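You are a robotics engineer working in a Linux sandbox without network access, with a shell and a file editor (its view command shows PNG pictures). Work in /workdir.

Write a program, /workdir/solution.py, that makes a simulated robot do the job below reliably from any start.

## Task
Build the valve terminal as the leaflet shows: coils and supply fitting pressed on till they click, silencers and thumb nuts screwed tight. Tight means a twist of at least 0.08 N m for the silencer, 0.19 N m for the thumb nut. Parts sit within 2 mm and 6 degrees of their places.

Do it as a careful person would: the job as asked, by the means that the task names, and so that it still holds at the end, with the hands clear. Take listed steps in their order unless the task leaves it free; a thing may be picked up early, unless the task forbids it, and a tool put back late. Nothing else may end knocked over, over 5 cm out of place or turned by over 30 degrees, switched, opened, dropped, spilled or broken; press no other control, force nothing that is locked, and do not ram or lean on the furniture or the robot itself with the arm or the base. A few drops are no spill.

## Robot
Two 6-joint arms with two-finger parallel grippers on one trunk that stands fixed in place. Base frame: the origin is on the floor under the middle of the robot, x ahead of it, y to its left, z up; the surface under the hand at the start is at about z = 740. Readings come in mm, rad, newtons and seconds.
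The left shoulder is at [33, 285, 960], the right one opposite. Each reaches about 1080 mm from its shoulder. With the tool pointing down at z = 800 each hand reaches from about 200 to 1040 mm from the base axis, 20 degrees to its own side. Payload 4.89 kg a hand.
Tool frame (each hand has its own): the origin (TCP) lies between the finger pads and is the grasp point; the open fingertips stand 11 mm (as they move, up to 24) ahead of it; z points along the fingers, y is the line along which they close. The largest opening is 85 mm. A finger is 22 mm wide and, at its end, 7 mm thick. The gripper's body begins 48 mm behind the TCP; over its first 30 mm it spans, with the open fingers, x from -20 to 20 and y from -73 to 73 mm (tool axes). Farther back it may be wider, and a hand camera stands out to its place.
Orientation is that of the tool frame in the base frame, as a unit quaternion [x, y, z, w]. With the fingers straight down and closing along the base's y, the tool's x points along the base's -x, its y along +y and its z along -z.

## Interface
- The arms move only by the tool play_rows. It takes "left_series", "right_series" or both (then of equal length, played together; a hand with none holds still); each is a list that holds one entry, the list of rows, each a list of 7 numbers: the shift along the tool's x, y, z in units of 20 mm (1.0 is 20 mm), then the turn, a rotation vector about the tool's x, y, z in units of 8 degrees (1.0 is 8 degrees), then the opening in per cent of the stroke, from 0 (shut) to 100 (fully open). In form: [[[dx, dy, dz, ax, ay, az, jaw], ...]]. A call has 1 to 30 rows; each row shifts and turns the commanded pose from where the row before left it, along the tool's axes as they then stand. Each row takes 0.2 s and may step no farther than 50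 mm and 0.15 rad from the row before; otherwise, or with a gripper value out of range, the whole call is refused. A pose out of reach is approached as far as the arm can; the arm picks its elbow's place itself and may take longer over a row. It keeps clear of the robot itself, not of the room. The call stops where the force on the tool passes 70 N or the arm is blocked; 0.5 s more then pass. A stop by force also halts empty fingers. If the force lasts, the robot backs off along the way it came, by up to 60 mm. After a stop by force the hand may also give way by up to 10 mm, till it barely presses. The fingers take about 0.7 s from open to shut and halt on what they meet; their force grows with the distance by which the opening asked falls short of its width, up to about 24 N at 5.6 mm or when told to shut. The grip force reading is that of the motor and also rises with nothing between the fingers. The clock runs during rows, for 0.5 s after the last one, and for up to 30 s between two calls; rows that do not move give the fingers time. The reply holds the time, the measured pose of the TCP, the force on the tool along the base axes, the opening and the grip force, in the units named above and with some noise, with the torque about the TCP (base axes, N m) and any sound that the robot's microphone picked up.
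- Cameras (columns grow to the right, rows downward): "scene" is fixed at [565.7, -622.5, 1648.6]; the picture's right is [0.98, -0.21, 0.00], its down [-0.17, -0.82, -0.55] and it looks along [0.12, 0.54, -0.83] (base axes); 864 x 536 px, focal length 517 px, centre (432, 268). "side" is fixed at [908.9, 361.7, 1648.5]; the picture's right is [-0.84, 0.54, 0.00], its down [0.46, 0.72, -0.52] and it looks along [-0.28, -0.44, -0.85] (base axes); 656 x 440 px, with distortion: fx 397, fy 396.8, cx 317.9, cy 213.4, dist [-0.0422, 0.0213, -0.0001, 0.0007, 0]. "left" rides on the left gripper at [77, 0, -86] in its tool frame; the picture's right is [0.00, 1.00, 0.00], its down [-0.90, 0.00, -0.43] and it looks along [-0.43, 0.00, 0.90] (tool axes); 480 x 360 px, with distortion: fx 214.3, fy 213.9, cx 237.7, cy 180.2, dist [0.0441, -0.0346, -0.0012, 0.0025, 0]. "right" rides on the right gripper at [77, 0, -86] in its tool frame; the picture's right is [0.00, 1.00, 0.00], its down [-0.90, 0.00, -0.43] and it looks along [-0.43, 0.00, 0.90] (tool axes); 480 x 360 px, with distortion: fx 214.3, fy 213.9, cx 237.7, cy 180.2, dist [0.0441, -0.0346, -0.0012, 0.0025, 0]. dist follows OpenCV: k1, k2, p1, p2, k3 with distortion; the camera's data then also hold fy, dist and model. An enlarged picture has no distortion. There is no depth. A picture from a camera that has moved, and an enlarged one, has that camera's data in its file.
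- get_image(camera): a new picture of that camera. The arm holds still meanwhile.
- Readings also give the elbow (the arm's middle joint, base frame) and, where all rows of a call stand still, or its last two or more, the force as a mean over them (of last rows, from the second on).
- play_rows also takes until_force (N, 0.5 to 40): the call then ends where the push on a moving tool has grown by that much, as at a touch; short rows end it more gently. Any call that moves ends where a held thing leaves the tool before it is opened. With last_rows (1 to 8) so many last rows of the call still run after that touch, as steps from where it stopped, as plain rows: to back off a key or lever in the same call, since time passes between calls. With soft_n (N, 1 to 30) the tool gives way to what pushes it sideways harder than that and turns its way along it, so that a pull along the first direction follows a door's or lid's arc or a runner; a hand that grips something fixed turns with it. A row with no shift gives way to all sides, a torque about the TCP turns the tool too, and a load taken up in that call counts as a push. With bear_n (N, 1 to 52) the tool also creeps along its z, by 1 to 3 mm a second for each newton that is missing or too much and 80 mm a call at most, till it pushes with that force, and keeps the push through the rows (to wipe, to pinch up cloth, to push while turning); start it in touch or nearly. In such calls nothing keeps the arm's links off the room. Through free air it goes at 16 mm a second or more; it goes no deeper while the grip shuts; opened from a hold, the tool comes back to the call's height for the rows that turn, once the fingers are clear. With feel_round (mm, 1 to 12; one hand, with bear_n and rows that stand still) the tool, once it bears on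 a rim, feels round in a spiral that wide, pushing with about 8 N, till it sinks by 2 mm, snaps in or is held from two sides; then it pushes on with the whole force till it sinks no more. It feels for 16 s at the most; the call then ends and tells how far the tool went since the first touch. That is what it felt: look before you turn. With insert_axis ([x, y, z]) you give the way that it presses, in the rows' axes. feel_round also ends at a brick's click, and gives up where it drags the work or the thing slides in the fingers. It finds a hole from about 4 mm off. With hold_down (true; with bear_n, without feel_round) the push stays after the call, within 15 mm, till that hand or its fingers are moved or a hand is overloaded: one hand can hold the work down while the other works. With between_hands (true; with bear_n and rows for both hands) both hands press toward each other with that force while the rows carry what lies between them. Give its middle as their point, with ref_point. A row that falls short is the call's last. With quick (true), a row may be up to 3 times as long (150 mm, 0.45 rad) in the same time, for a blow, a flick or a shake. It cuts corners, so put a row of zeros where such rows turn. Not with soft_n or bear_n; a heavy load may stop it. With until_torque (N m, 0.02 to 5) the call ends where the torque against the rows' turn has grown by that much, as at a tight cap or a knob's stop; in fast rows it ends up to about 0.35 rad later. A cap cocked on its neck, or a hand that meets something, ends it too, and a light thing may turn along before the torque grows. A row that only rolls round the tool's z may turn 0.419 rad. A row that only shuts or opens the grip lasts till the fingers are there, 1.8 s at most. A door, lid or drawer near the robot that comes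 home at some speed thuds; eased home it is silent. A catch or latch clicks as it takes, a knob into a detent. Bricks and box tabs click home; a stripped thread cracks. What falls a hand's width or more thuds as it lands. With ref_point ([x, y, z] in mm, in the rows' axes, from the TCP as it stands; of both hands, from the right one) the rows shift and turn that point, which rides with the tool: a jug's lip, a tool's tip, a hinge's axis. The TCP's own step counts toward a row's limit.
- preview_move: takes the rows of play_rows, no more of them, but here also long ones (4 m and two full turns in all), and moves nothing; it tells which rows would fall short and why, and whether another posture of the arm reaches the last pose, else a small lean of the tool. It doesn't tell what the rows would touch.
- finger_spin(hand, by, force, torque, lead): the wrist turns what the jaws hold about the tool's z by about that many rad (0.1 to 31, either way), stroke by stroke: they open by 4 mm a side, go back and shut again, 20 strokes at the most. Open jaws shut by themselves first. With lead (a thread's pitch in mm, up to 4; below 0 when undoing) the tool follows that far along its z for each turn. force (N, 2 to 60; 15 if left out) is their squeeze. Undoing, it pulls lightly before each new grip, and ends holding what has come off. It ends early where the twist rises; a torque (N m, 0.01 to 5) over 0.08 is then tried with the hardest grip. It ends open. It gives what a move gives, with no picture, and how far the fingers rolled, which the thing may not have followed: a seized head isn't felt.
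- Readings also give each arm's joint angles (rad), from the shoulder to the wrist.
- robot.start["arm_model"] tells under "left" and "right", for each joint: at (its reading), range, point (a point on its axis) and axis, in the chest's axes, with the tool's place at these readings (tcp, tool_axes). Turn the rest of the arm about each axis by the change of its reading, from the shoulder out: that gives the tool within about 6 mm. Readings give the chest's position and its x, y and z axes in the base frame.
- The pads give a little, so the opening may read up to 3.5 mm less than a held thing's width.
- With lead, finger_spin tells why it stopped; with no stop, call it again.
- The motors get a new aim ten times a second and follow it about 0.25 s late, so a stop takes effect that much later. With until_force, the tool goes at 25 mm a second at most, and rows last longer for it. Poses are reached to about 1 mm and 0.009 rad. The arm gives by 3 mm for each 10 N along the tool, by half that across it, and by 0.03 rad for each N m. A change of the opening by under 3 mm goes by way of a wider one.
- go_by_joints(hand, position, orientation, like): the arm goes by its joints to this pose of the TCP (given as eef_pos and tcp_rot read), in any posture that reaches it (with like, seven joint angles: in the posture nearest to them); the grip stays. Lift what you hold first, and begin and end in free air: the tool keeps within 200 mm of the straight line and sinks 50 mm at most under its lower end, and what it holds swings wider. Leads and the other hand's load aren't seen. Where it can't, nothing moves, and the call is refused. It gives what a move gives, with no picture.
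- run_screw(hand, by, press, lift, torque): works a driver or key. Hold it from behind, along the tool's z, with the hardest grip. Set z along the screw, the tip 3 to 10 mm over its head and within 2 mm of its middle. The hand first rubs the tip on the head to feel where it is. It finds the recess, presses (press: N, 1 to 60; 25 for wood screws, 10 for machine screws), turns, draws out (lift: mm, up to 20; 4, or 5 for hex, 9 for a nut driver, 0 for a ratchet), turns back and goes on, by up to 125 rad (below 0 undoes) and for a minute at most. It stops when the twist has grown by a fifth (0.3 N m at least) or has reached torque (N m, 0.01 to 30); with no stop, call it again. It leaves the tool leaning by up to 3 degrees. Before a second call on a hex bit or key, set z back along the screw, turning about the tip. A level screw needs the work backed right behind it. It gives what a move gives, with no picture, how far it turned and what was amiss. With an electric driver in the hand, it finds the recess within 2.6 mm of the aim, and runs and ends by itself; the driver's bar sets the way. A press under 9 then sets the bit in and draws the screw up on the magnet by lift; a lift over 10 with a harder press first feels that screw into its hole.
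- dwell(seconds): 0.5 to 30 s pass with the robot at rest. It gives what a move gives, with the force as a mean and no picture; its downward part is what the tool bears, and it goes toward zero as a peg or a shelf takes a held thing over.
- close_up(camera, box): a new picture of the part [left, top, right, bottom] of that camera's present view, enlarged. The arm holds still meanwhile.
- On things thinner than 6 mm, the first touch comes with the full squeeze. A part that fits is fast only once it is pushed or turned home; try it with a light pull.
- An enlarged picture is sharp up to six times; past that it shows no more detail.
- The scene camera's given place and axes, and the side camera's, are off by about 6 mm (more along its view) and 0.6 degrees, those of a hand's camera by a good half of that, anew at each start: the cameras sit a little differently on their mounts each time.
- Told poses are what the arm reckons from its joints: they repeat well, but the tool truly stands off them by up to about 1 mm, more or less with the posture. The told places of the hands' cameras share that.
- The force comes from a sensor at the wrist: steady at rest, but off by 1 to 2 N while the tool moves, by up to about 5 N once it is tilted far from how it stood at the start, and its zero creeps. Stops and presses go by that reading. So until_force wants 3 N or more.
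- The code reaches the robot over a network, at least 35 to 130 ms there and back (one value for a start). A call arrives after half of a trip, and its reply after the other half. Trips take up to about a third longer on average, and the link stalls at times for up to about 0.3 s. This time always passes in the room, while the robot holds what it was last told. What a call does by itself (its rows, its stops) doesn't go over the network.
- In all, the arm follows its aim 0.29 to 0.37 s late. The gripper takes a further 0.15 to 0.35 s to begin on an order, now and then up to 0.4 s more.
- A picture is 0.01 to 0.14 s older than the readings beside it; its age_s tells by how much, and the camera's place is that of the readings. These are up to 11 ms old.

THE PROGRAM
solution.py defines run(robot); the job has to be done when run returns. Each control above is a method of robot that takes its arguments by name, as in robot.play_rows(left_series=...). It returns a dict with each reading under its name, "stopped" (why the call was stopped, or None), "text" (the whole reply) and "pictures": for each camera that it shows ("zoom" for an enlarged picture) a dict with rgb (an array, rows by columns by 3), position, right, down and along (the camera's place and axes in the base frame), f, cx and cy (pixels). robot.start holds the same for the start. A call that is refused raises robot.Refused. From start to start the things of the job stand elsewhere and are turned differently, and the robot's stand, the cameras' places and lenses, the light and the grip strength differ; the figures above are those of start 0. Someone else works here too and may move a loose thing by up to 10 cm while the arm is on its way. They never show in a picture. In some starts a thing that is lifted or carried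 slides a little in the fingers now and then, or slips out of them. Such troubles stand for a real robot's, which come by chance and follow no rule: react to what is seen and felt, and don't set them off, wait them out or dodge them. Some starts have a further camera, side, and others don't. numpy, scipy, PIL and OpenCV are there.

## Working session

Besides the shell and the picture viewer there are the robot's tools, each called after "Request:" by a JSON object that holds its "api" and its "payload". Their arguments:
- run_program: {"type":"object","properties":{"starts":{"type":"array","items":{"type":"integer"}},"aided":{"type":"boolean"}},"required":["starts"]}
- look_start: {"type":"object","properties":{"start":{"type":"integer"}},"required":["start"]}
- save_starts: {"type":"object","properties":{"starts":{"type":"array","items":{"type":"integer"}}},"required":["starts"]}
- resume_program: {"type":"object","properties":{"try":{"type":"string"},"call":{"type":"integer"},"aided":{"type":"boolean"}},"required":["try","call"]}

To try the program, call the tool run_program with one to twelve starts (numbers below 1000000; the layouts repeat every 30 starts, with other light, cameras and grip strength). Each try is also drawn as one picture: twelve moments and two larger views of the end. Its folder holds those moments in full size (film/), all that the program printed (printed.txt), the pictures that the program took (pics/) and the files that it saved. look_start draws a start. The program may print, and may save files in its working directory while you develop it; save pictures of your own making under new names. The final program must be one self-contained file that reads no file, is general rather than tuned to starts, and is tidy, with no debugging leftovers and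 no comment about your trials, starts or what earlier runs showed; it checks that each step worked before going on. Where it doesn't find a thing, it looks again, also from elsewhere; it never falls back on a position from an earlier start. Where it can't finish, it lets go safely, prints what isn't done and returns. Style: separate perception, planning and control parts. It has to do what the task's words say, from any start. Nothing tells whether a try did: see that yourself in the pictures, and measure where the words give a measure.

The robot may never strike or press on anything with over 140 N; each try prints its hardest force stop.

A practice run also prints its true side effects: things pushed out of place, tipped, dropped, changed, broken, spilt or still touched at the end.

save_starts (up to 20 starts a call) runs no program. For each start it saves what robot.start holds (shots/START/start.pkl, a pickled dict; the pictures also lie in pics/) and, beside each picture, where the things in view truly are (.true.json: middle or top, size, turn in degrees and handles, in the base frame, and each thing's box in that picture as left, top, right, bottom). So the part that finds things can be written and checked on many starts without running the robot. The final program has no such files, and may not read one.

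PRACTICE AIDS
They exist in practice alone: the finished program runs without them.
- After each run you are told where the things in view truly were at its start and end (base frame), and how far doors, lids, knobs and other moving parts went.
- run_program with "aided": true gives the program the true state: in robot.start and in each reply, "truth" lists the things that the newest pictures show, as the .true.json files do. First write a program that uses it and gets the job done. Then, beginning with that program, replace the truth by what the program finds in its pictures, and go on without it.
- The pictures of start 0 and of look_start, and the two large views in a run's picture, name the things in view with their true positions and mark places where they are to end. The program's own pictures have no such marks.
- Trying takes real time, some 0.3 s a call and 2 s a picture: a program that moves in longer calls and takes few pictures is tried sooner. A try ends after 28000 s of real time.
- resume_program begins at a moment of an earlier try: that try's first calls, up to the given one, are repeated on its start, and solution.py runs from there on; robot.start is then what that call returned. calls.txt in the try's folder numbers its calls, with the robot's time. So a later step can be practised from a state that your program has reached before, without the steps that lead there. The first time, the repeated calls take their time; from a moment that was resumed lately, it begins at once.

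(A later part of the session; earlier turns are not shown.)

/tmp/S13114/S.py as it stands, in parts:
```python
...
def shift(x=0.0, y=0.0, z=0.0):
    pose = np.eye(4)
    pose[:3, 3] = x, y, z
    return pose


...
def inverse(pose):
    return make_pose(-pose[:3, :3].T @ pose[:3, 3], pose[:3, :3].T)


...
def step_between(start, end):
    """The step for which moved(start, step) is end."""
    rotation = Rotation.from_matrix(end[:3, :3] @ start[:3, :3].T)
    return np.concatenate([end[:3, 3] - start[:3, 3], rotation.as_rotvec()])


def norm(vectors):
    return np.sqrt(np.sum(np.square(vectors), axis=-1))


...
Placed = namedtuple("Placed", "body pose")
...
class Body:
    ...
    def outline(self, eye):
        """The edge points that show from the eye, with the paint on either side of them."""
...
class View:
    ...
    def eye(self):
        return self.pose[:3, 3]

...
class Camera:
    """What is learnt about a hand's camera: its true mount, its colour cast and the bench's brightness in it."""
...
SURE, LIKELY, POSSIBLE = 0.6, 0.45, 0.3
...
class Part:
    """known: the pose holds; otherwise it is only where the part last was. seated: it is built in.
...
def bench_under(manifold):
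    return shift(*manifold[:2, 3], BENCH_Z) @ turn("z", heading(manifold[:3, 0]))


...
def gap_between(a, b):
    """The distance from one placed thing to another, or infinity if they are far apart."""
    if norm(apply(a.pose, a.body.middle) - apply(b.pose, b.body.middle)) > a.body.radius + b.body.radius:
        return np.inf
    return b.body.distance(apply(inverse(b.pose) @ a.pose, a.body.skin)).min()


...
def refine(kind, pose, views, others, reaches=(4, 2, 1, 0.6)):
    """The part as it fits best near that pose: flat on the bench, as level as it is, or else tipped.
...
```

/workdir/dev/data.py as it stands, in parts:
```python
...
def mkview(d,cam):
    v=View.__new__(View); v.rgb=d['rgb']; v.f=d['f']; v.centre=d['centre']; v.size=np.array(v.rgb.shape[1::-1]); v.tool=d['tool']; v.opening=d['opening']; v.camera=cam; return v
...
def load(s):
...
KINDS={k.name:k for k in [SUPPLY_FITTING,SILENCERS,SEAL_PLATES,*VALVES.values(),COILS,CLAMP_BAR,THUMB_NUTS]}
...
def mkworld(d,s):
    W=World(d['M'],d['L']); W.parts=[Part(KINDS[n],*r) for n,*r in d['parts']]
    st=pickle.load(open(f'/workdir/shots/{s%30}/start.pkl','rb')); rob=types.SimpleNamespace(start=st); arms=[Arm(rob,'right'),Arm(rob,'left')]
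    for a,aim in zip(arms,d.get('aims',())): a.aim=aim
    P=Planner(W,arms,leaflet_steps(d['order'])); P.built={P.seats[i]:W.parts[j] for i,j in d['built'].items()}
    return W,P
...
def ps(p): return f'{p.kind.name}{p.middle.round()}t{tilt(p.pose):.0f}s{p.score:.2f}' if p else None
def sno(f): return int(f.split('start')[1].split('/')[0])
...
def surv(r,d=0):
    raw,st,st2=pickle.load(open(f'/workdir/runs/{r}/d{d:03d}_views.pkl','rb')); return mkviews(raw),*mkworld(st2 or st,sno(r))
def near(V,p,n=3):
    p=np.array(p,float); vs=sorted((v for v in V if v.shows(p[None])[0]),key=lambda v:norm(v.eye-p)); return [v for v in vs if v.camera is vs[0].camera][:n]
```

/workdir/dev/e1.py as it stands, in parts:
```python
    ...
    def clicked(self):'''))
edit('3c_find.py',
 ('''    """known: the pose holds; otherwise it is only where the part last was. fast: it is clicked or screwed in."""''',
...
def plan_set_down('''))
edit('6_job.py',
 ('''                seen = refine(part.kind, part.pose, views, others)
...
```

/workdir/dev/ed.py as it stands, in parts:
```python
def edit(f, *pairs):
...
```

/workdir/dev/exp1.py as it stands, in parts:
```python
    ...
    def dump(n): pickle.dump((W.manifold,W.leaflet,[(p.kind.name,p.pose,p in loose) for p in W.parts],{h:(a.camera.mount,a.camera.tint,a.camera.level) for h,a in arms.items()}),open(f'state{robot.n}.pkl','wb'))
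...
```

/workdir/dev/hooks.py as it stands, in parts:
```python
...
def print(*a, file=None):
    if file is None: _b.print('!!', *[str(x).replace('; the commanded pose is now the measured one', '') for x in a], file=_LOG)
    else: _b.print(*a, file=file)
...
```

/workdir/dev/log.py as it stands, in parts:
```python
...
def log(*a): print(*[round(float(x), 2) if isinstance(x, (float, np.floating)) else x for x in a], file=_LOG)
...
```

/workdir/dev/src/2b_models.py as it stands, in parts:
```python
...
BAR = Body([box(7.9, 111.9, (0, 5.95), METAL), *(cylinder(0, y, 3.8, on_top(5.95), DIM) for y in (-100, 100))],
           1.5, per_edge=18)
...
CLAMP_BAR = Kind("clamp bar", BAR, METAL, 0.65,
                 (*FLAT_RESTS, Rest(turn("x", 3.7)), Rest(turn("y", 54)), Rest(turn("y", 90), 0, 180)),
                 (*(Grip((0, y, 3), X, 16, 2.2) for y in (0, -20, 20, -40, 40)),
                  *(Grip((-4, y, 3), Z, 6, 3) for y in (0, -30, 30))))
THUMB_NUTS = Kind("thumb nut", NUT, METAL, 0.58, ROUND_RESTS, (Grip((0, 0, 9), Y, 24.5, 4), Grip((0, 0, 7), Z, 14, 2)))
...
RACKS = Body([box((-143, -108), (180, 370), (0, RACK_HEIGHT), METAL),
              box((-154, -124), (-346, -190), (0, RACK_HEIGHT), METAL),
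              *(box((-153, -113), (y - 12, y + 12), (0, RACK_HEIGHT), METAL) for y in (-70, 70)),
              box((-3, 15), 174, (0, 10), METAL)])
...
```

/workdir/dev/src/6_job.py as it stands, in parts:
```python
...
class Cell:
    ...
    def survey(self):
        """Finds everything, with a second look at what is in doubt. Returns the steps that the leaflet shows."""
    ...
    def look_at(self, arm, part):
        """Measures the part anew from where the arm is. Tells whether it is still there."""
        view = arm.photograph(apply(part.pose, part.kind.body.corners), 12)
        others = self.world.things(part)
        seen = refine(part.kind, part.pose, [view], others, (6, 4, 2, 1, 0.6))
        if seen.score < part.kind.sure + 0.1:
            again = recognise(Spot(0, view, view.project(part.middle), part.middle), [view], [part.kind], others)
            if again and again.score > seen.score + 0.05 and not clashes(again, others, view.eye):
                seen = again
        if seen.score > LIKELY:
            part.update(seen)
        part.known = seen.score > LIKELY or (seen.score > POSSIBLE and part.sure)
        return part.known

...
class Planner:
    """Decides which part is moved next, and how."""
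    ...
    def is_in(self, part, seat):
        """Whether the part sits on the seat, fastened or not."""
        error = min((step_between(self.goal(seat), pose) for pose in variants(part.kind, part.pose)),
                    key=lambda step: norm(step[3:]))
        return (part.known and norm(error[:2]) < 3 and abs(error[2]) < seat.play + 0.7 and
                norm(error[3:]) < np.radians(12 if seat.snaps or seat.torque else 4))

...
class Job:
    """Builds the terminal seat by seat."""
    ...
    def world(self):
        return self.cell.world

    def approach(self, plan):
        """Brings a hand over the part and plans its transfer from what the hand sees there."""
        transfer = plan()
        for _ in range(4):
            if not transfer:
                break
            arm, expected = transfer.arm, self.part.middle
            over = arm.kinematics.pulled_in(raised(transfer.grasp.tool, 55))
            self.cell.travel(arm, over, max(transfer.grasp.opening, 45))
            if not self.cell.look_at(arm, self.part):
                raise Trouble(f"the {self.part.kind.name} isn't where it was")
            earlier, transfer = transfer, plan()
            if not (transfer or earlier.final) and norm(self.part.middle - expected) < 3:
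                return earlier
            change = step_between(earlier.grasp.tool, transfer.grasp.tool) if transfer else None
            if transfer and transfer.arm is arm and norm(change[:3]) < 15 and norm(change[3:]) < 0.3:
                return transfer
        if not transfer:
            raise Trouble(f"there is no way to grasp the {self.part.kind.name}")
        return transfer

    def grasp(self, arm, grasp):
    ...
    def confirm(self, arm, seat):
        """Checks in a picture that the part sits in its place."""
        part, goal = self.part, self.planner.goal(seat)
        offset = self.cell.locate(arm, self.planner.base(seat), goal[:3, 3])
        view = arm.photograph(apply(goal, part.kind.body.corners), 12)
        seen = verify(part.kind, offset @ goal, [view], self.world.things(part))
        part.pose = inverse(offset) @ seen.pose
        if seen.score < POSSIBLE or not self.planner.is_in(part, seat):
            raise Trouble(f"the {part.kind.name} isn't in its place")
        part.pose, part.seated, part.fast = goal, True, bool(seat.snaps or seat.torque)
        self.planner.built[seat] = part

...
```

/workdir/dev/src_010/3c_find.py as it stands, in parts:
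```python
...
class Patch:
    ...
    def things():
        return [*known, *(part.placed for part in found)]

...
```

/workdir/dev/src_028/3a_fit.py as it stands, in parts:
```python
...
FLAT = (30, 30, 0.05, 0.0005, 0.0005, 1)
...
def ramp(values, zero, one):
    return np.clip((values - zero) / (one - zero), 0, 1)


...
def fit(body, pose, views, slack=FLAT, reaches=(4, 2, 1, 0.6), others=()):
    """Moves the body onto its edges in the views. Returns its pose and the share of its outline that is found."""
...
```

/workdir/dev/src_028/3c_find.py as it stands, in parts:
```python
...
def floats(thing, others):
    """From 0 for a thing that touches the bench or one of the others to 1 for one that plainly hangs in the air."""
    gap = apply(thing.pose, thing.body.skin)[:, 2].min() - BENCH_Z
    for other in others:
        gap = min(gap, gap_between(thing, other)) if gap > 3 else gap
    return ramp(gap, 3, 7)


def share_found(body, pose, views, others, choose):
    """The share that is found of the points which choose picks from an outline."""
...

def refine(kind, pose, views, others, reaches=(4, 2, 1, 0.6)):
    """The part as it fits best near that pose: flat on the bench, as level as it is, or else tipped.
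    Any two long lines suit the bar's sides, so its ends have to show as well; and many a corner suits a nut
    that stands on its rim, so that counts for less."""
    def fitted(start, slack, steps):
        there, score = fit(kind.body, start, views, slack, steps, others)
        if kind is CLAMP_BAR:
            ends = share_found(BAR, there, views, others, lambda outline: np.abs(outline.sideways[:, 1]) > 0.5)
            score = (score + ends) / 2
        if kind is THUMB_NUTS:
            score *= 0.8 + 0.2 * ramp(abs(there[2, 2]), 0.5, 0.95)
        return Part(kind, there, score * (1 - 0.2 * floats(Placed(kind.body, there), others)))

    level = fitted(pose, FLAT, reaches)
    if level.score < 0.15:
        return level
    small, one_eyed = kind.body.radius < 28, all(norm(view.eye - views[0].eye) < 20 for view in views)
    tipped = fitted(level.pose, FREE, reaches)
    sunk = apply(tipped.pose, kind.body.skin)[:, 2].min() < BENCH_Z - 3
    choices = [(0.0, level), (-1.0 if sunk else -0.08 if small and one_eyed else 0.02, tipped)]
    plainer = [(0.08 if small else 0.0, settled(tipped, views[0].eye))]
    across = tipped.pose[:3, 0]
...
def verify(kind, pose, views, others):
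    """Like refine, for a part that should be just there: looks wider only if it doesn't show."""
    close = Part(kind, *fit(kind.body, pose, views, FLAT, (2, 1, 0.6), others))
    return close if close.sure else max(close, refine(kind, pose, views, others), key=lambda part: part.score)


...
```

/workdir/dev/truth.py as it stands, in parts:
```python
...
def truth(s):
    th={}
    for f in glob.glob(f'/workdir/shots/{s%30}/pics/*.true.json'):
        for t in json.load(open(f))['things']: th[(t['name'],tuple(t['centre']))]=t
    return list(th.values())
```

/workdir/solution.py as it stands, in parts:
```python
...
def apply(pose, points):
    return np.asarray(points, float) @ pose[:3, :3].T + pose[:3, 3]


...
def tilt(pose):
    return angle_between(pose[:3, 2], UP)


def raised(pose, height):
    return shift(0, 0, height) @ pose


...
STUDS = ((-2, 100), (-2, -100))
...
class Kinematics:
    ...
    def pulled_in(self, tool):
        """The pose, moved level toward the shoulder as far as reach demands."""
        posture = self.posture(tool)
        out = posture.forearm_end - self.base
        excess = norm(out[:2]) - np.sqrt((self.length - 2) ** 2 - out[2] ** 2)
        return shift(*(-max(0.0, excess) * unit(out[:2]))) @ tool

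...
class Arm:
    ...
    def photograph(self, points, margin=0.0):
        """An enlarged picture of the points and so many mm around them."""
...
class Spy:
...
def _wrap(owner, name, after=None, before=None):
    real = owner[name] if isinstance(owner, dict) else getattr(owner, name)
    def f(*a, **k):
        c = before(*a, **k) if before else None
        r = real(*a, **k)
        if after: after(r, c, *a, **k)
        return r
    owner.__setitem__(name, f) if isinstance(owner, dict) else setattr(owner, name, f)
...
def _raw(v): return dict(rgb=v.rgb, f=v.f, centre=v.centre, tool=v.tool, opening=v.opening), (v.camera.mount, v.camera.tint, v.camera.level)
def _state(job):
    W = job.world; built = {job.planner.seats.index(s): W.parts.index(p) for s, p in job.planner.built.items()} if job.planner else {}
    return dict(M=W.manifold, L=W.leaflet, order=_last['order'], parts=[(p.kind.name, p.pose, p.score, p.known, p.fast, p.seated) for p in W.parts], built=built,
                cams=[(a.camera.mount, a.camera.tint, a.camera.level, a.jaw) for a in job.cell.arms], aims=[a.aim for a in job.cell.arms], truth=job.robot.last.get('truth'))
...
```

View /workdir/v/a.png

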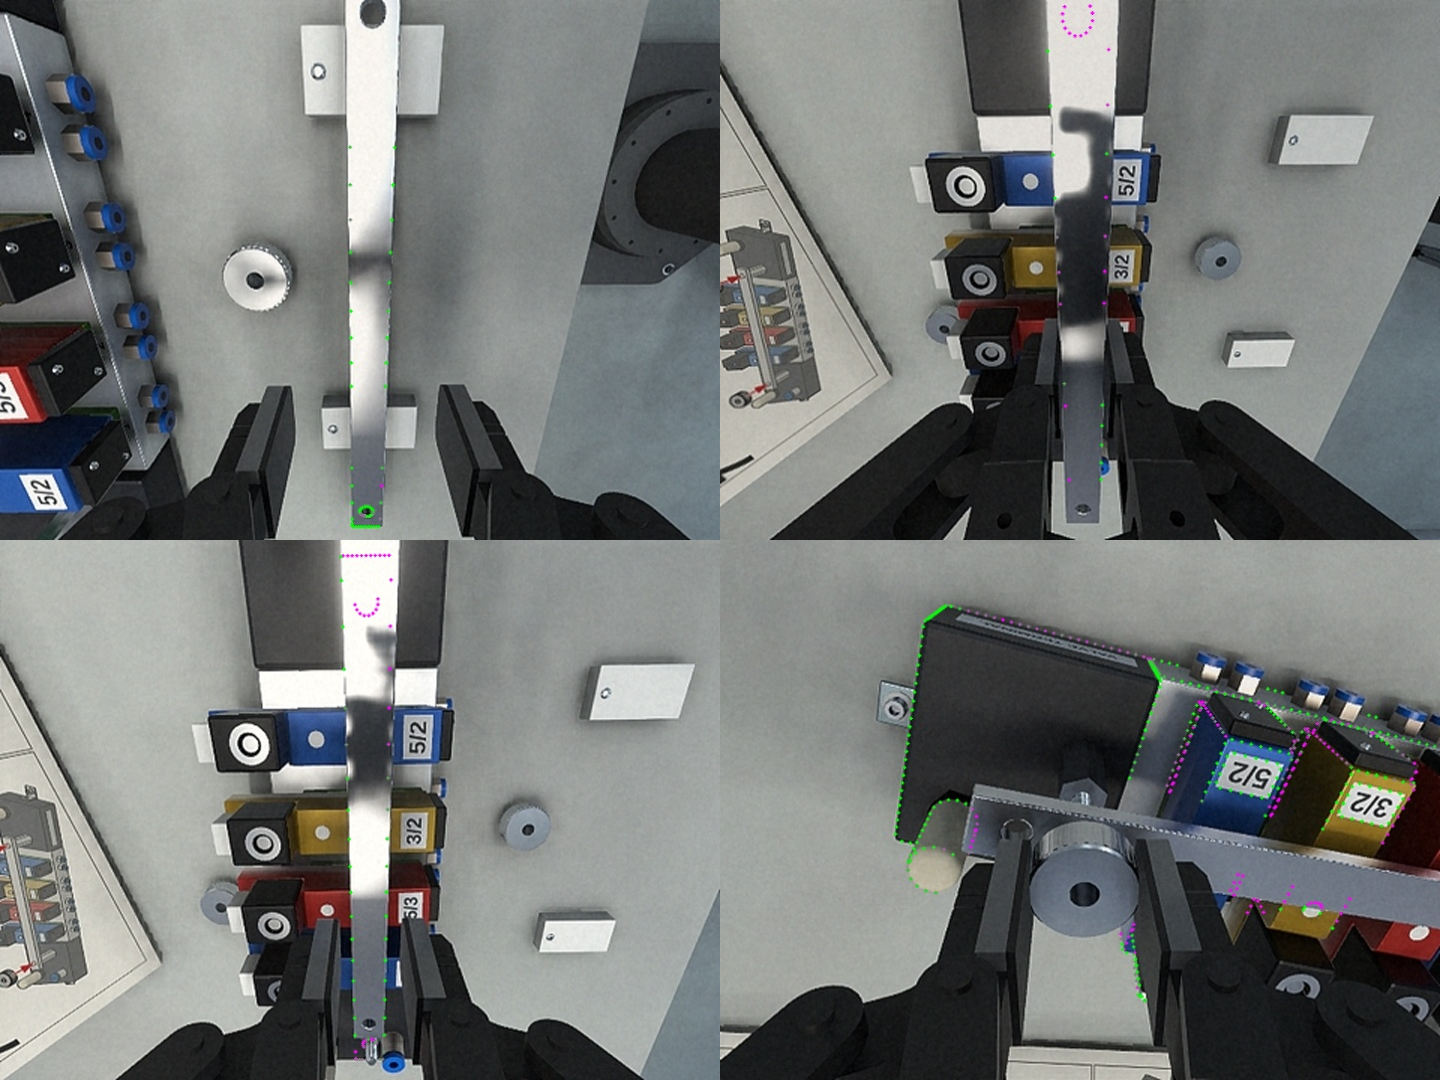

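```bash
cd /workdir; python - <<'E'
import glob,re,collections,numpy as np
D=collections.defaultdict(list); L=collections.defaultdict(list)
for f in sorted(glob.glob('runs/02[23469]_*/log.txt')):
    lines=open(f).read().split('\n')
    for i,l in enumerate(lines):
        m=re.match(r'confirm (d\d+) ([a-z ]+) \[(.*)\] ([\d.]+)',l)
        if m and not lines[i+1].startswith('!! Trouble'): D[m[2]].append((float(m[4]),f[5:-8],m[1]))
        m=re.match(r'look (d\d+) ([a-z ]+)\[(.*?)\]t(\d+)s([\d.]+) moved \[(.*)\] True',l)
        if m: L[m[2]].append((float(m[5]),f[5:-8],m[1],m[3],m[4],m[6]))
for n,T in (('confirm',D),('look',L)):
  for k,v in T.items():
    v.sort(); print(n,k,len(v),np.percentile([x[0] for x in v],[0,2,10,25,50,90]).round(2),[x[:3] for x in v[:3]])
for x in L['clamp bar']:
    mv=np.array(x[5].split(),float)
    if abs(mv[:3]).max()>2.5: print(x)
E
cat dev/src/3a_fit.py | sed -n 95,192p
```

```text
confirm supply fitting 59 [0.6  0.61 0.65 0.69 0.73 0.81] [(0.6, '022_start74', 'd5'), (0.61, '024_start114', 'd5'), (0.63, '026_start134', 'd5')]
confirm silencer 116 [0.52 0.52 0.54 0.56 0.58 0.65] [(0.52, '022_start83', 'd10'), (0.52, '023_start100', 'd10'), (0.52, '026_start124', 'd17')]
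confirm seal plate 232 [0.82 0.87 0.88 0.89 0.91 0.95] [(0.82, '022_start71', 'd30'), (0.85, '026_start159', 'd20'), (0.86, '022_start74', 'd32')]
confirm blue valve 116 [0.69 0.71 0.85 0.87 0.88 0.89] [(0.69, '022_start83', 'd57'), (0.7, '026_start122', 'd62'), (0.71, '022_start62', 'd58')]
confirm red valve 58 [0.73 0.79 0.86 0.86 0.87 0.89] [(0.73, '024_start117', 'd50'), (0.78, '026_start127', 'd53'), (0.85, '023_start105', 'd52')]
confirm gold valve 58 [0.63 0.63 0.82 0.84 0.85 0.87] [(0.63, '024_start117', 'd55'), (0.63, '026_start134', 'd60'), (0.64, '023_start102', 'd54')]
confirm coil 232 [0.75 0.84 0.86 0.87 0.89 0.93] [(0.75, '023_start102', 'd78'), (0.79, '024_start113', 'd81'), (0.81, '022_start83', 'd81')]
confirm clamp bar 58 [0.49 0.78 0.8  0.81 0.84 0.89] [(0.49, '029_start189', 'd81'), (0.78, '022_start71', 'd87'), (0.78, '024_start119', 'd90')]
confirm thumb nut 115 [0.62 0.63 0.69 0.73 0.76 0.83] [(0.62, '024_start116', 'd97'), (0.62, '024_start117', 'd98'), (0.62, '029_start183', 'd106')]
look supply fitting 88 [0.56 0.58 0.71 0.75 0.81 0.86] [(0.56, '024_start112', 'd2'), (0.57, '024_start112', 'd3'), (0.58, '024_start116', 'd2')]
look silencer 162 [0.49 0.49 0.55 0.6  0.65 0.73] [(0.49, '023_start108', 'd12'), (0.49, '024_start138', 'd16'), (0.49, '024_start138', 'd18')]
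look seal plate 283 [0.68 0.81 0.85 0.88 0.91 0.95] [(0.68, '029_start191', 'd23'), (0.69, '029_start191', 'd24'), (0.77, '024_start117', 'd33')]
look blue valve 125 [0.68 0.75 0.8  0.82 0.84 0.89] [(0.68, '024_start120', 'd51'), (0.71, '022_start60', 'd59'), (0.75, '024_start116', 'd56')]
look red valve 64 [0.53 0.72 0.78 0.81 0.84 0.89] [(0.53, '026_start127', 'd49'), (0.7, '024_start117', 'd46'), (0.76, '024_start112', 'd45')]
look gold valve 59 [0.64 0.7  0.78 0.83 0.85 0.87] [(0.64, '024_start109', 'd46'), (0.7, '022_start64', 'd50'), (0.72, '023_start102', 'd50')]
look coil 303 [0.54 0.59 0.75 0.8  0.84 0.89] [(0.54, '023_start102', 'd80'), (0.56, '023_start102', 'd88'), (0.58, '023_start102', 'd86')]
look clamp bar 71 [0.69 0.72 0.81 0.86 0.9  0.95] [(0.69, '024_start113', 'd82'), (0.72, '022_start67', 'd40'), (0.72, '022_start71', 'd85')]
look thumb nut 173 [0.45 0.59 0.69 0.74 0.8  0.88] [(0.45, '026_start122', 'd93'), (0.57, '026_start134', 'd44'), (0.57, '029_start187', 'd102')]
(0.72, '022_start67', 'd40', ' 542. -135.  743.', '0', ' 2.6 -1.6 -7.2 -3.7 -0.3 -1.4')
(0.72, '022_start71', 'd85', '670.  96. 804.', '0', '-0.1  0.4  2.6 -0.   0.  -0. ')
(0.78, '024_start117', 'd81', '717. -18. 743.', '0', '  9.1   1.   -6.4  20.7 -69.1   0.6')
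(0.81, '024_start117', 'd82', '715. -19. 748.', '3', '-1.9 -1.3  4.6  3.3  1.   0.8')
(0.83, '023_start106', 'd83', '590.  63. 743.', '0', '   0.3    1.9   -7.2    0.6   -5.8 -179.7')
(0.87, '022_start71', 'd80', '533.  95. 751.', '1', ' 1.   0.1 -2.6  1.   0.  -0.4')
(0.88, '029_start189', 'd77', '587.  28. 741.', '0', '-2.7  6.3  0.   0.  -0.  -0.3')
(0.9, '026_start158', 'd89', '563.  76. 750.', '3', ' 2.   3.4  1.4 -2.1  0.3  0.7')
(0.9, '029_start192', 'd84', '652.  29. 743.', '0', ' -10.6   -3.4   -2.1    0.1    1.5 -164.9')
(0.91, '024_start138', 'd119', '499. -19. 743.', '0', '-0.  -4.9 -5.5 54.2 -0.  -0.1')
        local = apply(inverse(self.pose), points)
        return local[..., :2] / np.maximum(local[..., 2:], 1) * self.f + self.centre

    def at_height(self, pixels, z):
        """The points at height z that the pixels show."""
        flat = (np.atleast_2d(pixels) - self.centre) / self.f
        rays = np.c_[flat, np.ones(len(flat))] @ self.pose[:3, :3].T
        return self.eye + rays * ((z - self.eye[2]) / np.minimum(rays[:, 2:], -0.05))

    def shows(self, points, others=(), border=3):
        """Which points lie in the picture, hidden neither by the fingers nor by the other things."""
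        pixels = self.project(points)
        seen = ((pixels > border) & (pixels < self.size - 1 - border)).all(1)
        rays, things = points[seen] - self.eye, [Placed(fingers(round(self.opening, 1)), self.tool), *others]
        seen[seen] = first_hits(self.eye, unit(rays), things, -0.5)[0] > norm(rays) - 2.5
        return seen


@lru_cache(maxsize=48)
def view_colours(view):
    return cv2.GaussianBlur(np.float32(view.rgb) / view.grey, (0, 0), 0.7)


def edge_strength(contrast):
    return contrast ** 2 / (contrast ** 2 + 0.045 ** 2)


def match_edges(view, outline, pose, reach):
    """Looks up to reach mm to both sides of each outline point for the edge that belongs to it."""
    points = apply(pose, outline.points)
    pixels = view.project(points)
    along = np.cross(outline.sideways @ pose[:3, :3].T, unit(points - view.eye))
    tangents = unit(view.project(points + 0.1 * along) - pixels)
    normals = tangents[:, ::-1] * (-1, 1)
    scale = view.f / norm(points.mean(0) - view.eye)
    span = max(2.5, reach * scale)
    offsets = np.arange(-int(span) - 3, int(span) + 4)
    across = pixels[:, None] + normals[:, None] * offsets[:, None]
    profile = np.mean([cv2.remap(view.colours, np.float32(across + t * tangents[:, None]), None, cv2.INTER_LINEAR,
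                                 borderMode=cv2.BORDER_REPLICATE)
                       for t in np.array([-1, 0, 1]) * min(2.0, 0.5 * scale)], axis=0)
    contrast = norm(profile[:, 2:] - profile[:, :-2]) / np.sqrt(3)
    before, here, after = contrast[:, :-2], contrast[:, 1:-1], contrast[:, 2:]
    likes, rows = likeness(profile), np.arange(len(points))
    suits = agreement(lambda paints, side: likes[paints, rows, 2 + 2 * side:len(offsets) - 2 + 2 * side],
                      outline.behind, outline.ahead)
    strength = edge_strength(here) * suits * ((here >= before) & (here > after))
    best = np.argmax(strength * here ** 0.3 * np.exp(-(offsets[2:-2] / span) ** 2), axis=1)
    a, b, c = before[rows, best], here[rows, best], after[rows, best]
    found = offsets[2:-2][best] + np.clip((a - c) / np.minimum(2 * (a - 2 * b + c), -1e-6), -0.5, 0.5)
    faint = (outline.behind == outline.ahead) | (np.minimum(outline.behind, outline.ahead) == SHADED)
    weight = np.where(faint, 0.1, 1)
    return Matches(outline.points, normals, pixels + normals * found[:, None], strength[rows, best], weight, scale)


def visible_outline(view, body, pose, others=()):
    outline = body.outline(apply(inverse(pose), view.eye))
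    seen = view.shows(apply(pose, outline.points), others)
    return Outline(*(a[seen] for a in outline))


def misfit(view, matches, pose):
    """The distances in pixels between the outline's points and their edges."""
    return np.sum((view.project(apply(pose, matches.points)) - matches.pixels) * matches.normals, axis=1)


def on_edge(view, matches, pose):
    """From 0 to 1 for each of the outline's points: whether it lies on a clear edge."""
    return matches.strength * ramp(np.abs(misfit(view, matches, pose)) / (0.8 + 0.25 * matches.scale), 2, 1)


def fit(body, pose, views, slack=FLAT, reaches=(4, 2, 1, 0.6), others=()):
    """Moves the body onto its edges in the views. Returns its pose and the share of its outline that is found."""
    start, stiffness, score = pose, np.diag(1 / np.square(slack)), 0.0
    for reach in reaches:
        outlines = [(view, visible_outline(view, body, pose, others)) for view in views]
        found = [(view, match_edges(view, o, pose, reach)) for view, o in outlines if len(o.points) >= 10]
        if not found:
            return start, 0.0
        for narrowing in (0.6, 0.4, 0.25, 0.25):
            matrix, vector = stiffness.copy(), stiffness @ step_between(pose, start)
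            for view, matches in found:
                camera, points = view.pose, apply(pose, matches.points)
                local = apply(inverse(camera), points)
                slope = np.c_[matches.normals, -np.sum(matches.normals * local[:, :2], 1) / local[:, 2]]
                slope = (slope * view.f / local[:, 2:]) @ camera[:3, :3].T
                jacobian = np.c_[slope, np.cross(points - pose[:3, 3], slope)]
                errors = misfit(view, matches, pose)
                weights = matches.strength / (1 + (errors / max(0.8, narrowing * reach * matches.scale)) ** 2) ** 2
                weights *= min(1, 60 / len(errors)) / (0.3 + 0.04 * matches.scale) ** 2
                matrix += jacobian.T @ (jacobian * weights[:, None])
                vector -= jacobian.T @ (errors * weights)
            pose = moved(pose, np.linalg.solve(matrix, vector))
        hits = [on_edge(view, matches, pose) for view, matches in found]
        score = float(np.average(np.concatenate(hits), weights=np.concatenate([m.weight for _, m in found])))
    return pose, score
```

```bash
cd /workdir/dev; cat > t.py <<'E'
from data import *
st=pickle.load(open(sorted(glob.glob('/workdir/runs/029_start189/state*.pkl'),key=lambda f:int(f.split('state')[1][:-4]))[0],'rb'))
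W,P=mkworld(st,189); bar=[p for p in W.parts if p.kind is CLAMP_BAR][0]; print(ps(bar), gap_between(bar.placed,W.fixed[1]))
V,W0,P0=surv('029_start189')
true=shift(588,11,751)
for cam in {v.camera for v in V}:
    vs=near([v for v in V if v.camera is cam],(588,11,754))
    print([v.eye.round() for v in vs])
    if vs: print(ps(refine(CLAMP_BAR,true,vs,W.fixed)),ps(refine(CLAMP_BAR,bar.pose,vs,W.fixed)))
# all bar surveys vs. later
for r in sorted(glob.glob('/workdir/runs/02[23469]_*')):
    fs=sorted(glob.glob(r+'/state*.pkl'),key=lambda f:int(f.split('state')[1][:-4]))
    if not fs: continue
    st=pickle.load(open(fs[0],'rb')); b=[Part(KINDS[n],*q) for n,*q in st['parts'] if n=='clamp bar'][0]
    T=[t for t in truth(sno(r+'/')%30) if 'bar' in str(t)]
    print(r[-12:],ps(b),f"gap {gap_between(b.placed,Placed(RACKS,bench_under(st['M']))):.1f}",str(T)[:60])
E
cat truth.py; export OMP_NUM_THREADS=1 OPENBLAS_NUM_THREADS=1; timeout 500 python -u t.py
```

```text
import json,glob
def truth(s):
    th={}
    for f in glob.glob(f'/workdir/shots/{s%30}/pics/*.true.json'):
        for t in json.load(open(f))['things']: th[(t['name'],tuple(t['centre']))]=t
    return list(th.values())
clamp bar[590.  21. 741.]t0s0.83 -4.183026000264229Traceback (most recent call last):
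  File "/workdir/dev/t.py", line 6, in <module>
    for cam in {v.camera for v in V}:
                ^^^^^^^^
TypeError: unhashable type: 'Camera'
```

```bash
cd /workdir/dev; sed -i 's/for cam in {v.camera for v in V}:/for cam in {id(v.camera):v.camera for v in V}.values():/; s/str(T)\[:60\]/np.array(T[0]["centre"])-b.middle/; s/    print(r\[-12:\]/    if gap_between(b.placed,Placed(RACKS,bench_under(st["M"])))<-1.5 or norm(np.array(T[0]["centre"])-b.middle)>2.5: print(r[-12:]/' t.py; export OMP_NUM_THREADS=1 OPENBLAS_NUM_THREADS=1; timeout 500 python -u t.py
```

```text
clamp bar[590.  21. 741.]t0s0.83 -4.183026000264229
[array([ 528., -119., 1066.])]
clamp bar[588.  12. 750.]t1s0.91 clamp bar[590.  22. 741.]t0s0.78
[array([ 526.,  107., 1069.]), array([ 525.,  327., 1069.])]
clamp bar[588.  12. 752.]t0s0.94 clamp bar[590.  21. 743.]t0s0.36
/022_start62 clamp bar[583.  95. 752.]t0s0.93 gap -2.5 [-0.23  0.28  2.  ]
/022_start67 clamp bar[ 539. -134.  750.]t4s0.82 gap 13.0 [ 2.61 -1.21 -7.2 ]
/022_start79 clamp bar[677.  29. 751.]t2s0.75 gap -5.3 [2.43 0.96 2.56]
/022_start80 clamp bar[584.  -6. 752.]t0s0.90 gap -2.0 [-0.69  0.88  1.82]
023_start106 clamp bar[590.  62. 750.]t4s0.89 gap 11.0 [ 1.35  1.26 -7.17]
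023_start107 clamp bar[660. 110. 750.]t2s0.91 gap -4.5 [-1.54 -0.43  4.1 ]
023_start108 clamp bar[550. -32. 749.]t90s0.62 gap -3.8 [ 21.84 -49.32  -1.23]
/023_start95 clamp bar[575.  11. 753.]t0s0.96 gap -1.6 [-0.73  0.03  1.27]
/023_start99 clamp bar[589.  12. 752.]t0s0.92 gap -2.2 [-0.79 -1.02  1.87]
024_start110 clamp bar[581.  -5. 757.]t2s0.77 gap 0.3 [ 1.87 -0.45 -2.76]
024_start111 clamp bar[524. -20. 751.]t1s0.95 gap -4.0 [ 0.93 -0.63  2.57]
024_start116 clamp bar[680.  59. 753.]t0s0.90 gap -1.5 [-0.28  0.12  1.17]
024_start117 clamp bar[711. -18. 747.]t72s0.84 gap -4.8 [ 3.42 -0.26  2.65]
024_start138 clamp bar[571. -91. 753.]t60s0.73 gap 1.0 [ 1.23 10.05 -5.03]
026_start121 clamp bar[561. -65. 743.]t0s0.93 gap -4.2 [-1.38  1.13  6.7 ]
026_start122 clamp bar[583.  95. 752.]t0s0.88 gap -1.6 [-0.22  0.4   1.64]
026_start158 clamp bar[563.  76. 749.]t4s0.86 gap -1.7 [-0.88  0.05  2.16]
029_start189 clamp bar[590.  21. 741.]t0s0.83 gap -4.2 [ -1.89 -10.47  13.16]
029_start191 clamp bar[534.  95. 753.]t0s0.95 gap -1.7 [-0.55  0.08  1.25]
029_start192 clamp bar[663.  32. 745.]t1s0.91 gap -4.5 [-1.94  2.05  4.93]
```

```bash
cd /workdir/dev; sed -n 1,94p src/3a_fit.py | grep -n "FLAT\|FREE"; cat > e.py <<'E'
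from ed import edit
edit('3c_find.py',
(("def refine(kind, pose", "    level = fitted(pose, FLAT, reaches)"),
'''def fit_part(kind, views, others, pose, slack, reaches):
    """Like fit, for a part. Any two long lines suit the bar's sides, so its ends have to show as well; and many
    a corner suits a nut that stands on its rim, so that counts for less."""
    pose, score = fit(kind.body, pose, views, slack, reaches, others)
    if kind is CLAMP_BAR:
        ends = share_found(BAR, pose, views, others, lambda outline: np.abs(outline.sideways[:, 1]) > 0.5)
        score = (score + ends) / 2
    if kind is THUMB_NUTS:
        score *= 0.8 + 0.2 * ramp(abs(pose[2, 2]), 0.5, 0.95)
    return Part(kind, pose, score * (1 - 0.2 * floats(Placed(kind.body, pose), others)))


def refine(kind, pose, views, others, reaches=(4, 2, 1, 0.6)):
    """The part as it fits best near that pose: flat on the bench, as level as it is, or else tipped."""
    fitted = partial(fit_part, kind, views, others)
'''),
("close = Part(kind, *fit(kind.body, pose, views, FLAT, (2, 1, 0.6), others))", "close = fit_part(kind, views, others, pose, FLAT, (2, 1, 0.6))"))
E
cat ed.py; python e.py; sed -n '/^def fit_part/,/^def matching/p' src/3c_find.py | head -24
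cat > tconf.py <<'E'
from data import *
def kept(f):
    d,c,name,pose,prior,st=pickle.load(open(f,'rb')); return mkview(d,Camera(*c)),KINDS[name[0]],pose,prior,st
def others_of(st,f,kind,pose):
    W,P=mkworld(st,sno(f)); part=min((p for p in W.parts if p.kind is kind),key=lambda p:norm(p.pose[:3,3]-pose[:3,3])); return W.things(part)
if __name__=='__main__':
  R=[]
  for lg in sorted(glob.glob('/workdir/runs/02[23469]_*/log.txt')):
    for m in re.finditer(r'confirm d(\d+) clamp bar \[.*\] ([\d.]+)',open(lg).read()):
        f=lg[:-7]+f'd{int(m[1]):03d}_done.pkl'; v,k,pose,prior,st=kept(f); O=others_of(st,f,k,pose)
        s=verify(k,prior,[v],O); R.append((round(s.score,2),m[2],f[14:],step_between(prior,s.pose)[:3].round(1)))
  R.sort(key=lambda r:r[0])
  for r in R[:8]: print(r)
  print(np.percentile([r[0] for r in R],[10,50,90]))
E
export OMP_NUM_THREADS=1 OPENBLAS_NUM_THREADS=1; timeout 500 python -u tconf.py
```

```text
10:FLAT = (30, 30, 0.05, 0.0005, 0.0005, 1)
11:FREE = (30, 30, 8, 0.3, 0.3, 1)
def edit(f, *pairs):
    f = f if '/' in f else '/workdir/dev/src/' + f
    s=open(f).read()
    for a,b in pairs:
        if isinstance(a,tuple):
            i=s.index(a[0]); j=s.index(a[1],i) if a[1] else len(s); s=s[:i]+b+s[j:]
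        else:
            assert s.count(a)==1,(f,a,s.count(a)); s=s.replace(a,b)
    open(f,'w').write(s)
def fit_part(kind, views, others, pose, slack, reaches):
    """Like fit, for a part. Any two long lines suit the bar's sides, so its ends have to show as well; and many
    a corner suits a nut that stands on its rim, so that counts for less."""
    pose, score = fit(kind.body, pose, views, slack, reaches, others)
    if kind is CLAMP_BAR:
        ends = share_found(BAR, pose, views, others, lambda outline: np.abs(outline.sideways[:, 1]) > 0.5)
        score = (score + ends) / 2
    if kind is THUMB_NUTS:
        score *= 0.8 + 0.2 * ramp(abs(pose[2, 2]), 0.5, 0.95)
    return Part(kind, pose, score * (1 - 0.2 * floats(Placed(kind.body, pose), others)))


def refine(kind, pose, views, others, reaches=(4, 2, 1, 0.6)):
    """The part as it fits best near that pose: flat on the bench, as level as it is, or else tipped."""
    fitted = partial(fit_part, kind, views, others)
    level = fitted(pose, FLAT, reaches)
    if level.score < 0.15:
        return level
    small, one_eyed = kind.body.radius < 28, all(norm(view.eye - views[0].eye) < 20 for view in views)
    tipped = fitted(level.pose, FREE, reaches)
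    sunk = apply(tipped.pose, kind.body.skin)[:, 2].min() < BENCH_Z - 3
    choices = [(0.0, level), (-1.0 if sunk else -0.08 if small and one_eyed else 0.02, tipped)]
    plainer = [(0.08 if small else 0.0, settled(tipped, views[0].eye))]
    across = tipped.pose[:3, 0]
(np.float64(0.33), '0.49', '029_start189/d081_done.pkl', array([0.6, 4.4, 8.6]))
(np.float64(0.71), '0.79', '022_start67/d088_done.pkl', array([ 0.6, -0.4,  0. ]))
(np.float64(0.71), '0.78', '024_start119/d090_done.pkl', array([ 0.7, -0.3,  0. ]))
(np.float64(0.72), '0.78', '022_start71/d087_done.pkl', array([ 0.5,  0.5, -0. ]))
(np.float64(0.73), '0.85', '024_start118/d086_done.pkl', array([ 0.4, -0.5,  0. ]))
(np.float64(0.74), '0.8', '029_start183/d096_done.pkl', array([ 0.2, -0.1,  0. ]))
(np.float64(0.74), '0.84', '029_start190/d088_done.pkl', array([0.1, 0.5, 0. ]))
(np.float64(0.75), '0.81', '023_start99/d081_done.pkl', array([0.1, 0.3, 0. ]))
[0.74 0.8  0.85]
```

```bash
cd /workdir/dev; cat > e.py <<'E'
from ed import edit
edit('6_job.py',
("""        part.pose = inverse(offset) @ seen.pose
        if seen.score < POSSIBLE or not self.planner.is_in(part, seat):
""","""        part.pose, part.known = inverse(offset) @ seen.pose, seen.score > part.kind.sure - 0.12
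        if not self.planner.is_in(part, seat):
"""))
E
python e.py; cd /workdir; dev/mk.sh 029_start189/state366.pkl 16
```

```text
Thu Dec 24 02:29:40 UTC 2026
```

Request:
{"api": "resume_program", "payload": {"try": "029_start189", "call": 366}}

```text
start 189: the program ran to its end; ended at 939 s after 40 calls; force stops 0; side effects: none; picture: runs/030_start189/film.png
truly, at the start (base frame, mm): seal plate middle [719.0, 330.0, 742.0], turned -107.0 degrees; blue valve middle [534.0, 48.0, 760.0], turned 166.0 degrees; seal plate middle [577.0, 289.0, 752.0], turned -90.0 degrees; red valve middle [809.0, 124.0, 760.0], turned 18.0 degrees; seal plate middle [593.0, 244.0, 753.0], turned -91.0 degrees; gold valve middle [727.0, 235.0, 760.0], turned 151.0 degrees; seal plate middle [577.0, 183.0, 752.0], turned -85.0 degrees; blue valve middle [797.0, 274.0, 760.0], turned 4.0 degrees; clamp bar middle [588.0, 11.0, 754.0], turned -90.0 degrees; solenoid coil middle [799.0, -214.0, 754.0], turned 177.0 degrees; solenoid coil middle [739.0, -242.0, 754.0], turned -175.0 degrees; solenoid coil middle [533.0, -251.0, 754.0], turned -156.0 degrees; solenoid coil middle [811.0, -299.0, 754.0], turned -79.0 degrees; silencer middle [687.0, -204.0, 761.0], turned 23.0 degrees; thumb nut middle [632.0, -8.0, 747.0], turned 165.0 degrees; silencer middle [825.0, -122.0, 761.0], turned -66.0 degrees
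truly, at the end (base frame, mm): seal plate middle [722.0, 14.0, 766.0], turned -90.0 degrees; blue valve middle [737.0, 52.0, 789.0], turned -90.0 degrees; seal plate middle [722.0, -62.0, 766.0], turned -90.0 degrees; red valve middle [736.0, 14.0, 789.0], turned -89.0 degrees; seal plate middle [722.0, 52.0, 766.0], turned -90.0 degrees; gold valve middle [736.0, -24.0, 789.0], turned -90.0 degrees; seal plate middle [722.0, -24.0, 766.0], turned -90.0 degrees; blue valve middle [736.0, -62.0, 789.0], turned -90.0 degrees; clamp bar middle [720.0, -4.0, 802.0], turned -90.0 degrees; solenoid coil middle [768.0, -62.0, 797.0], turned -90.0 degrees; solenoid coil middle [768.0, -24.0, 797.0], turned -90.0 degrees; solenoid coil middle [768.0, 15.0, 797.0], turned -89.0 degrees; solenoid coil middle [769.0, 52.0, 797.0], turned -90.0 degrees; silencer middle [750.0, 132.0, 785.0], turned 47.0 degrees; thumb nut middle [632.0, -8.0, 747.0], turned 165.0 degrees; silencer middle [750.0, -142.0, 785.0], turned -67.0 degrees
```

```bash
cd /workdir; grep -v '^   #' runs/030_start189/log.txt | cut -c1-160
```

```text
look d1 clamp bar[587.  27. 741.]t0s0.83 moved [-2.4  6.   0.   0.  -0.  -0.3] True
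pick clamp bar right final w 16 30.0 lean 0 cost 2 
hold d2 [-0.1  0.5 -0.   0.   0.  -1.1] True 0.33
base d3 [-0.6  0.3  0.2 -0.  -0.   0.1] 0.66
in clamp bar True [ 0.  -0.3  4.3] calls 4
base d4 [-0.4  0.3  0.2 -0.  -0.   0.1] 0.67
confirm d5 clamp bar [ 1.7  4.6  9.  -6.2  0.1 -1. ] 0.32
!! Trouble: the clamp bar isn't in its place
review d6 [721.   0.] 2 6s
stray clamp bar[721. -20. 806.]t3s0.74 18s
== call 23 built 15 sim 884s real 70s cpu 29s
look d7 clamp bar[720. -21. 811.]t5s0.85 moved [-1.6 -0.8  5.1 -1.5  0.  -0.5] True
pick clamp bar right final w 16 30.0 lean 5 cost 4 
hold d8 [-0.   0.1 -0.   0.1  0.8 -0.2] True 0.8
base d9 [-0.7  0.5  0.1  0.  -0.   0.2] 0.69
in clamp bar True [ 0.  -0.1 -0.5] calls 3
base d10 [-0.7  0.5  0.2 -0.  -0.  -0. ] 0.68
confirm d11 clamp bar [ 0.1  0.4  0.   0.  -0.   0.1] 0.86
== call 39 built 16 sim 933s real 115s cpu 32s
!! Giving up dev stop
== call 39 built 16 sim 933s real 115s cpu 32s
!! Not done: thumb nut, thumb nut.
```

```bash
cd /workdir/dev; cat > e.py <<'E'
from ed import edit
edit('6_job.py',
("""            over = arm.kinematics.pulled_in(raised(transfer.grasp.tool, 55))
""","""            farther = max(0, self.part.kind.body.radius - 60)
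            over = arm.kinematics.pulled_in(raised(transfer.grasp.tool, 55 + farther) @ shift(farther / 2))
"""),
('''"""Brings a hand over the part and plans its transfer from what the hand sees there."""''',
 '''"""Brings a hand over the part, to where all of it shows, and plans its transfer from what is seen there."""'''),
("""                seen = again
""","""                seen = again
        if part.kind is CLAMP_BAR:
            ends = [arm.photograph(apply(seen.pose, [(0, y, 0)]), 40) for _, y in STUDS]
            seen = refine(part.kind, seen.pose, [view, *ends], others)
"""))
E
python e.py; cat > exp2.py <<'E'

def _dev(robot):
    robot = Spy(robot); robot.last = robot.start
    job = Job(robot); steps = job.cell.survey(); job.planner = P = Planner(job.world, job.cell.arms, steps)
    seat = steps[4][0]; job.part = bar = [p for p in job.world.parts if p.kind is CLAMP_BAR][0]
    log('BAR survey', bar.middle, tilt(bar.pose), bar.score); first = bar.pose; V = []
    _wrap(Arm, 'photograph', lambda r, c, *a, **k: V.append(r))
    _wrap(globals(), 'refine', lambda r, c, k, p, views, *a: log('BAR', len(views), r.middle, r.pose[2, :2] * 57.3, r.score))
    try: job.approach(partial(P.onward, bar, seat))
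    except Trouble as e: log('BAR', e)
    pickle.dump(([_raw(v) for v in V], _state(job), first), open('bar.pkl', 'wb'))
E
cd /workdir; dev/mk.sh; cat dev/exp2.py >> solution.py
```

```text
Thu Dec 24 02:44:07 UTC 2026
```

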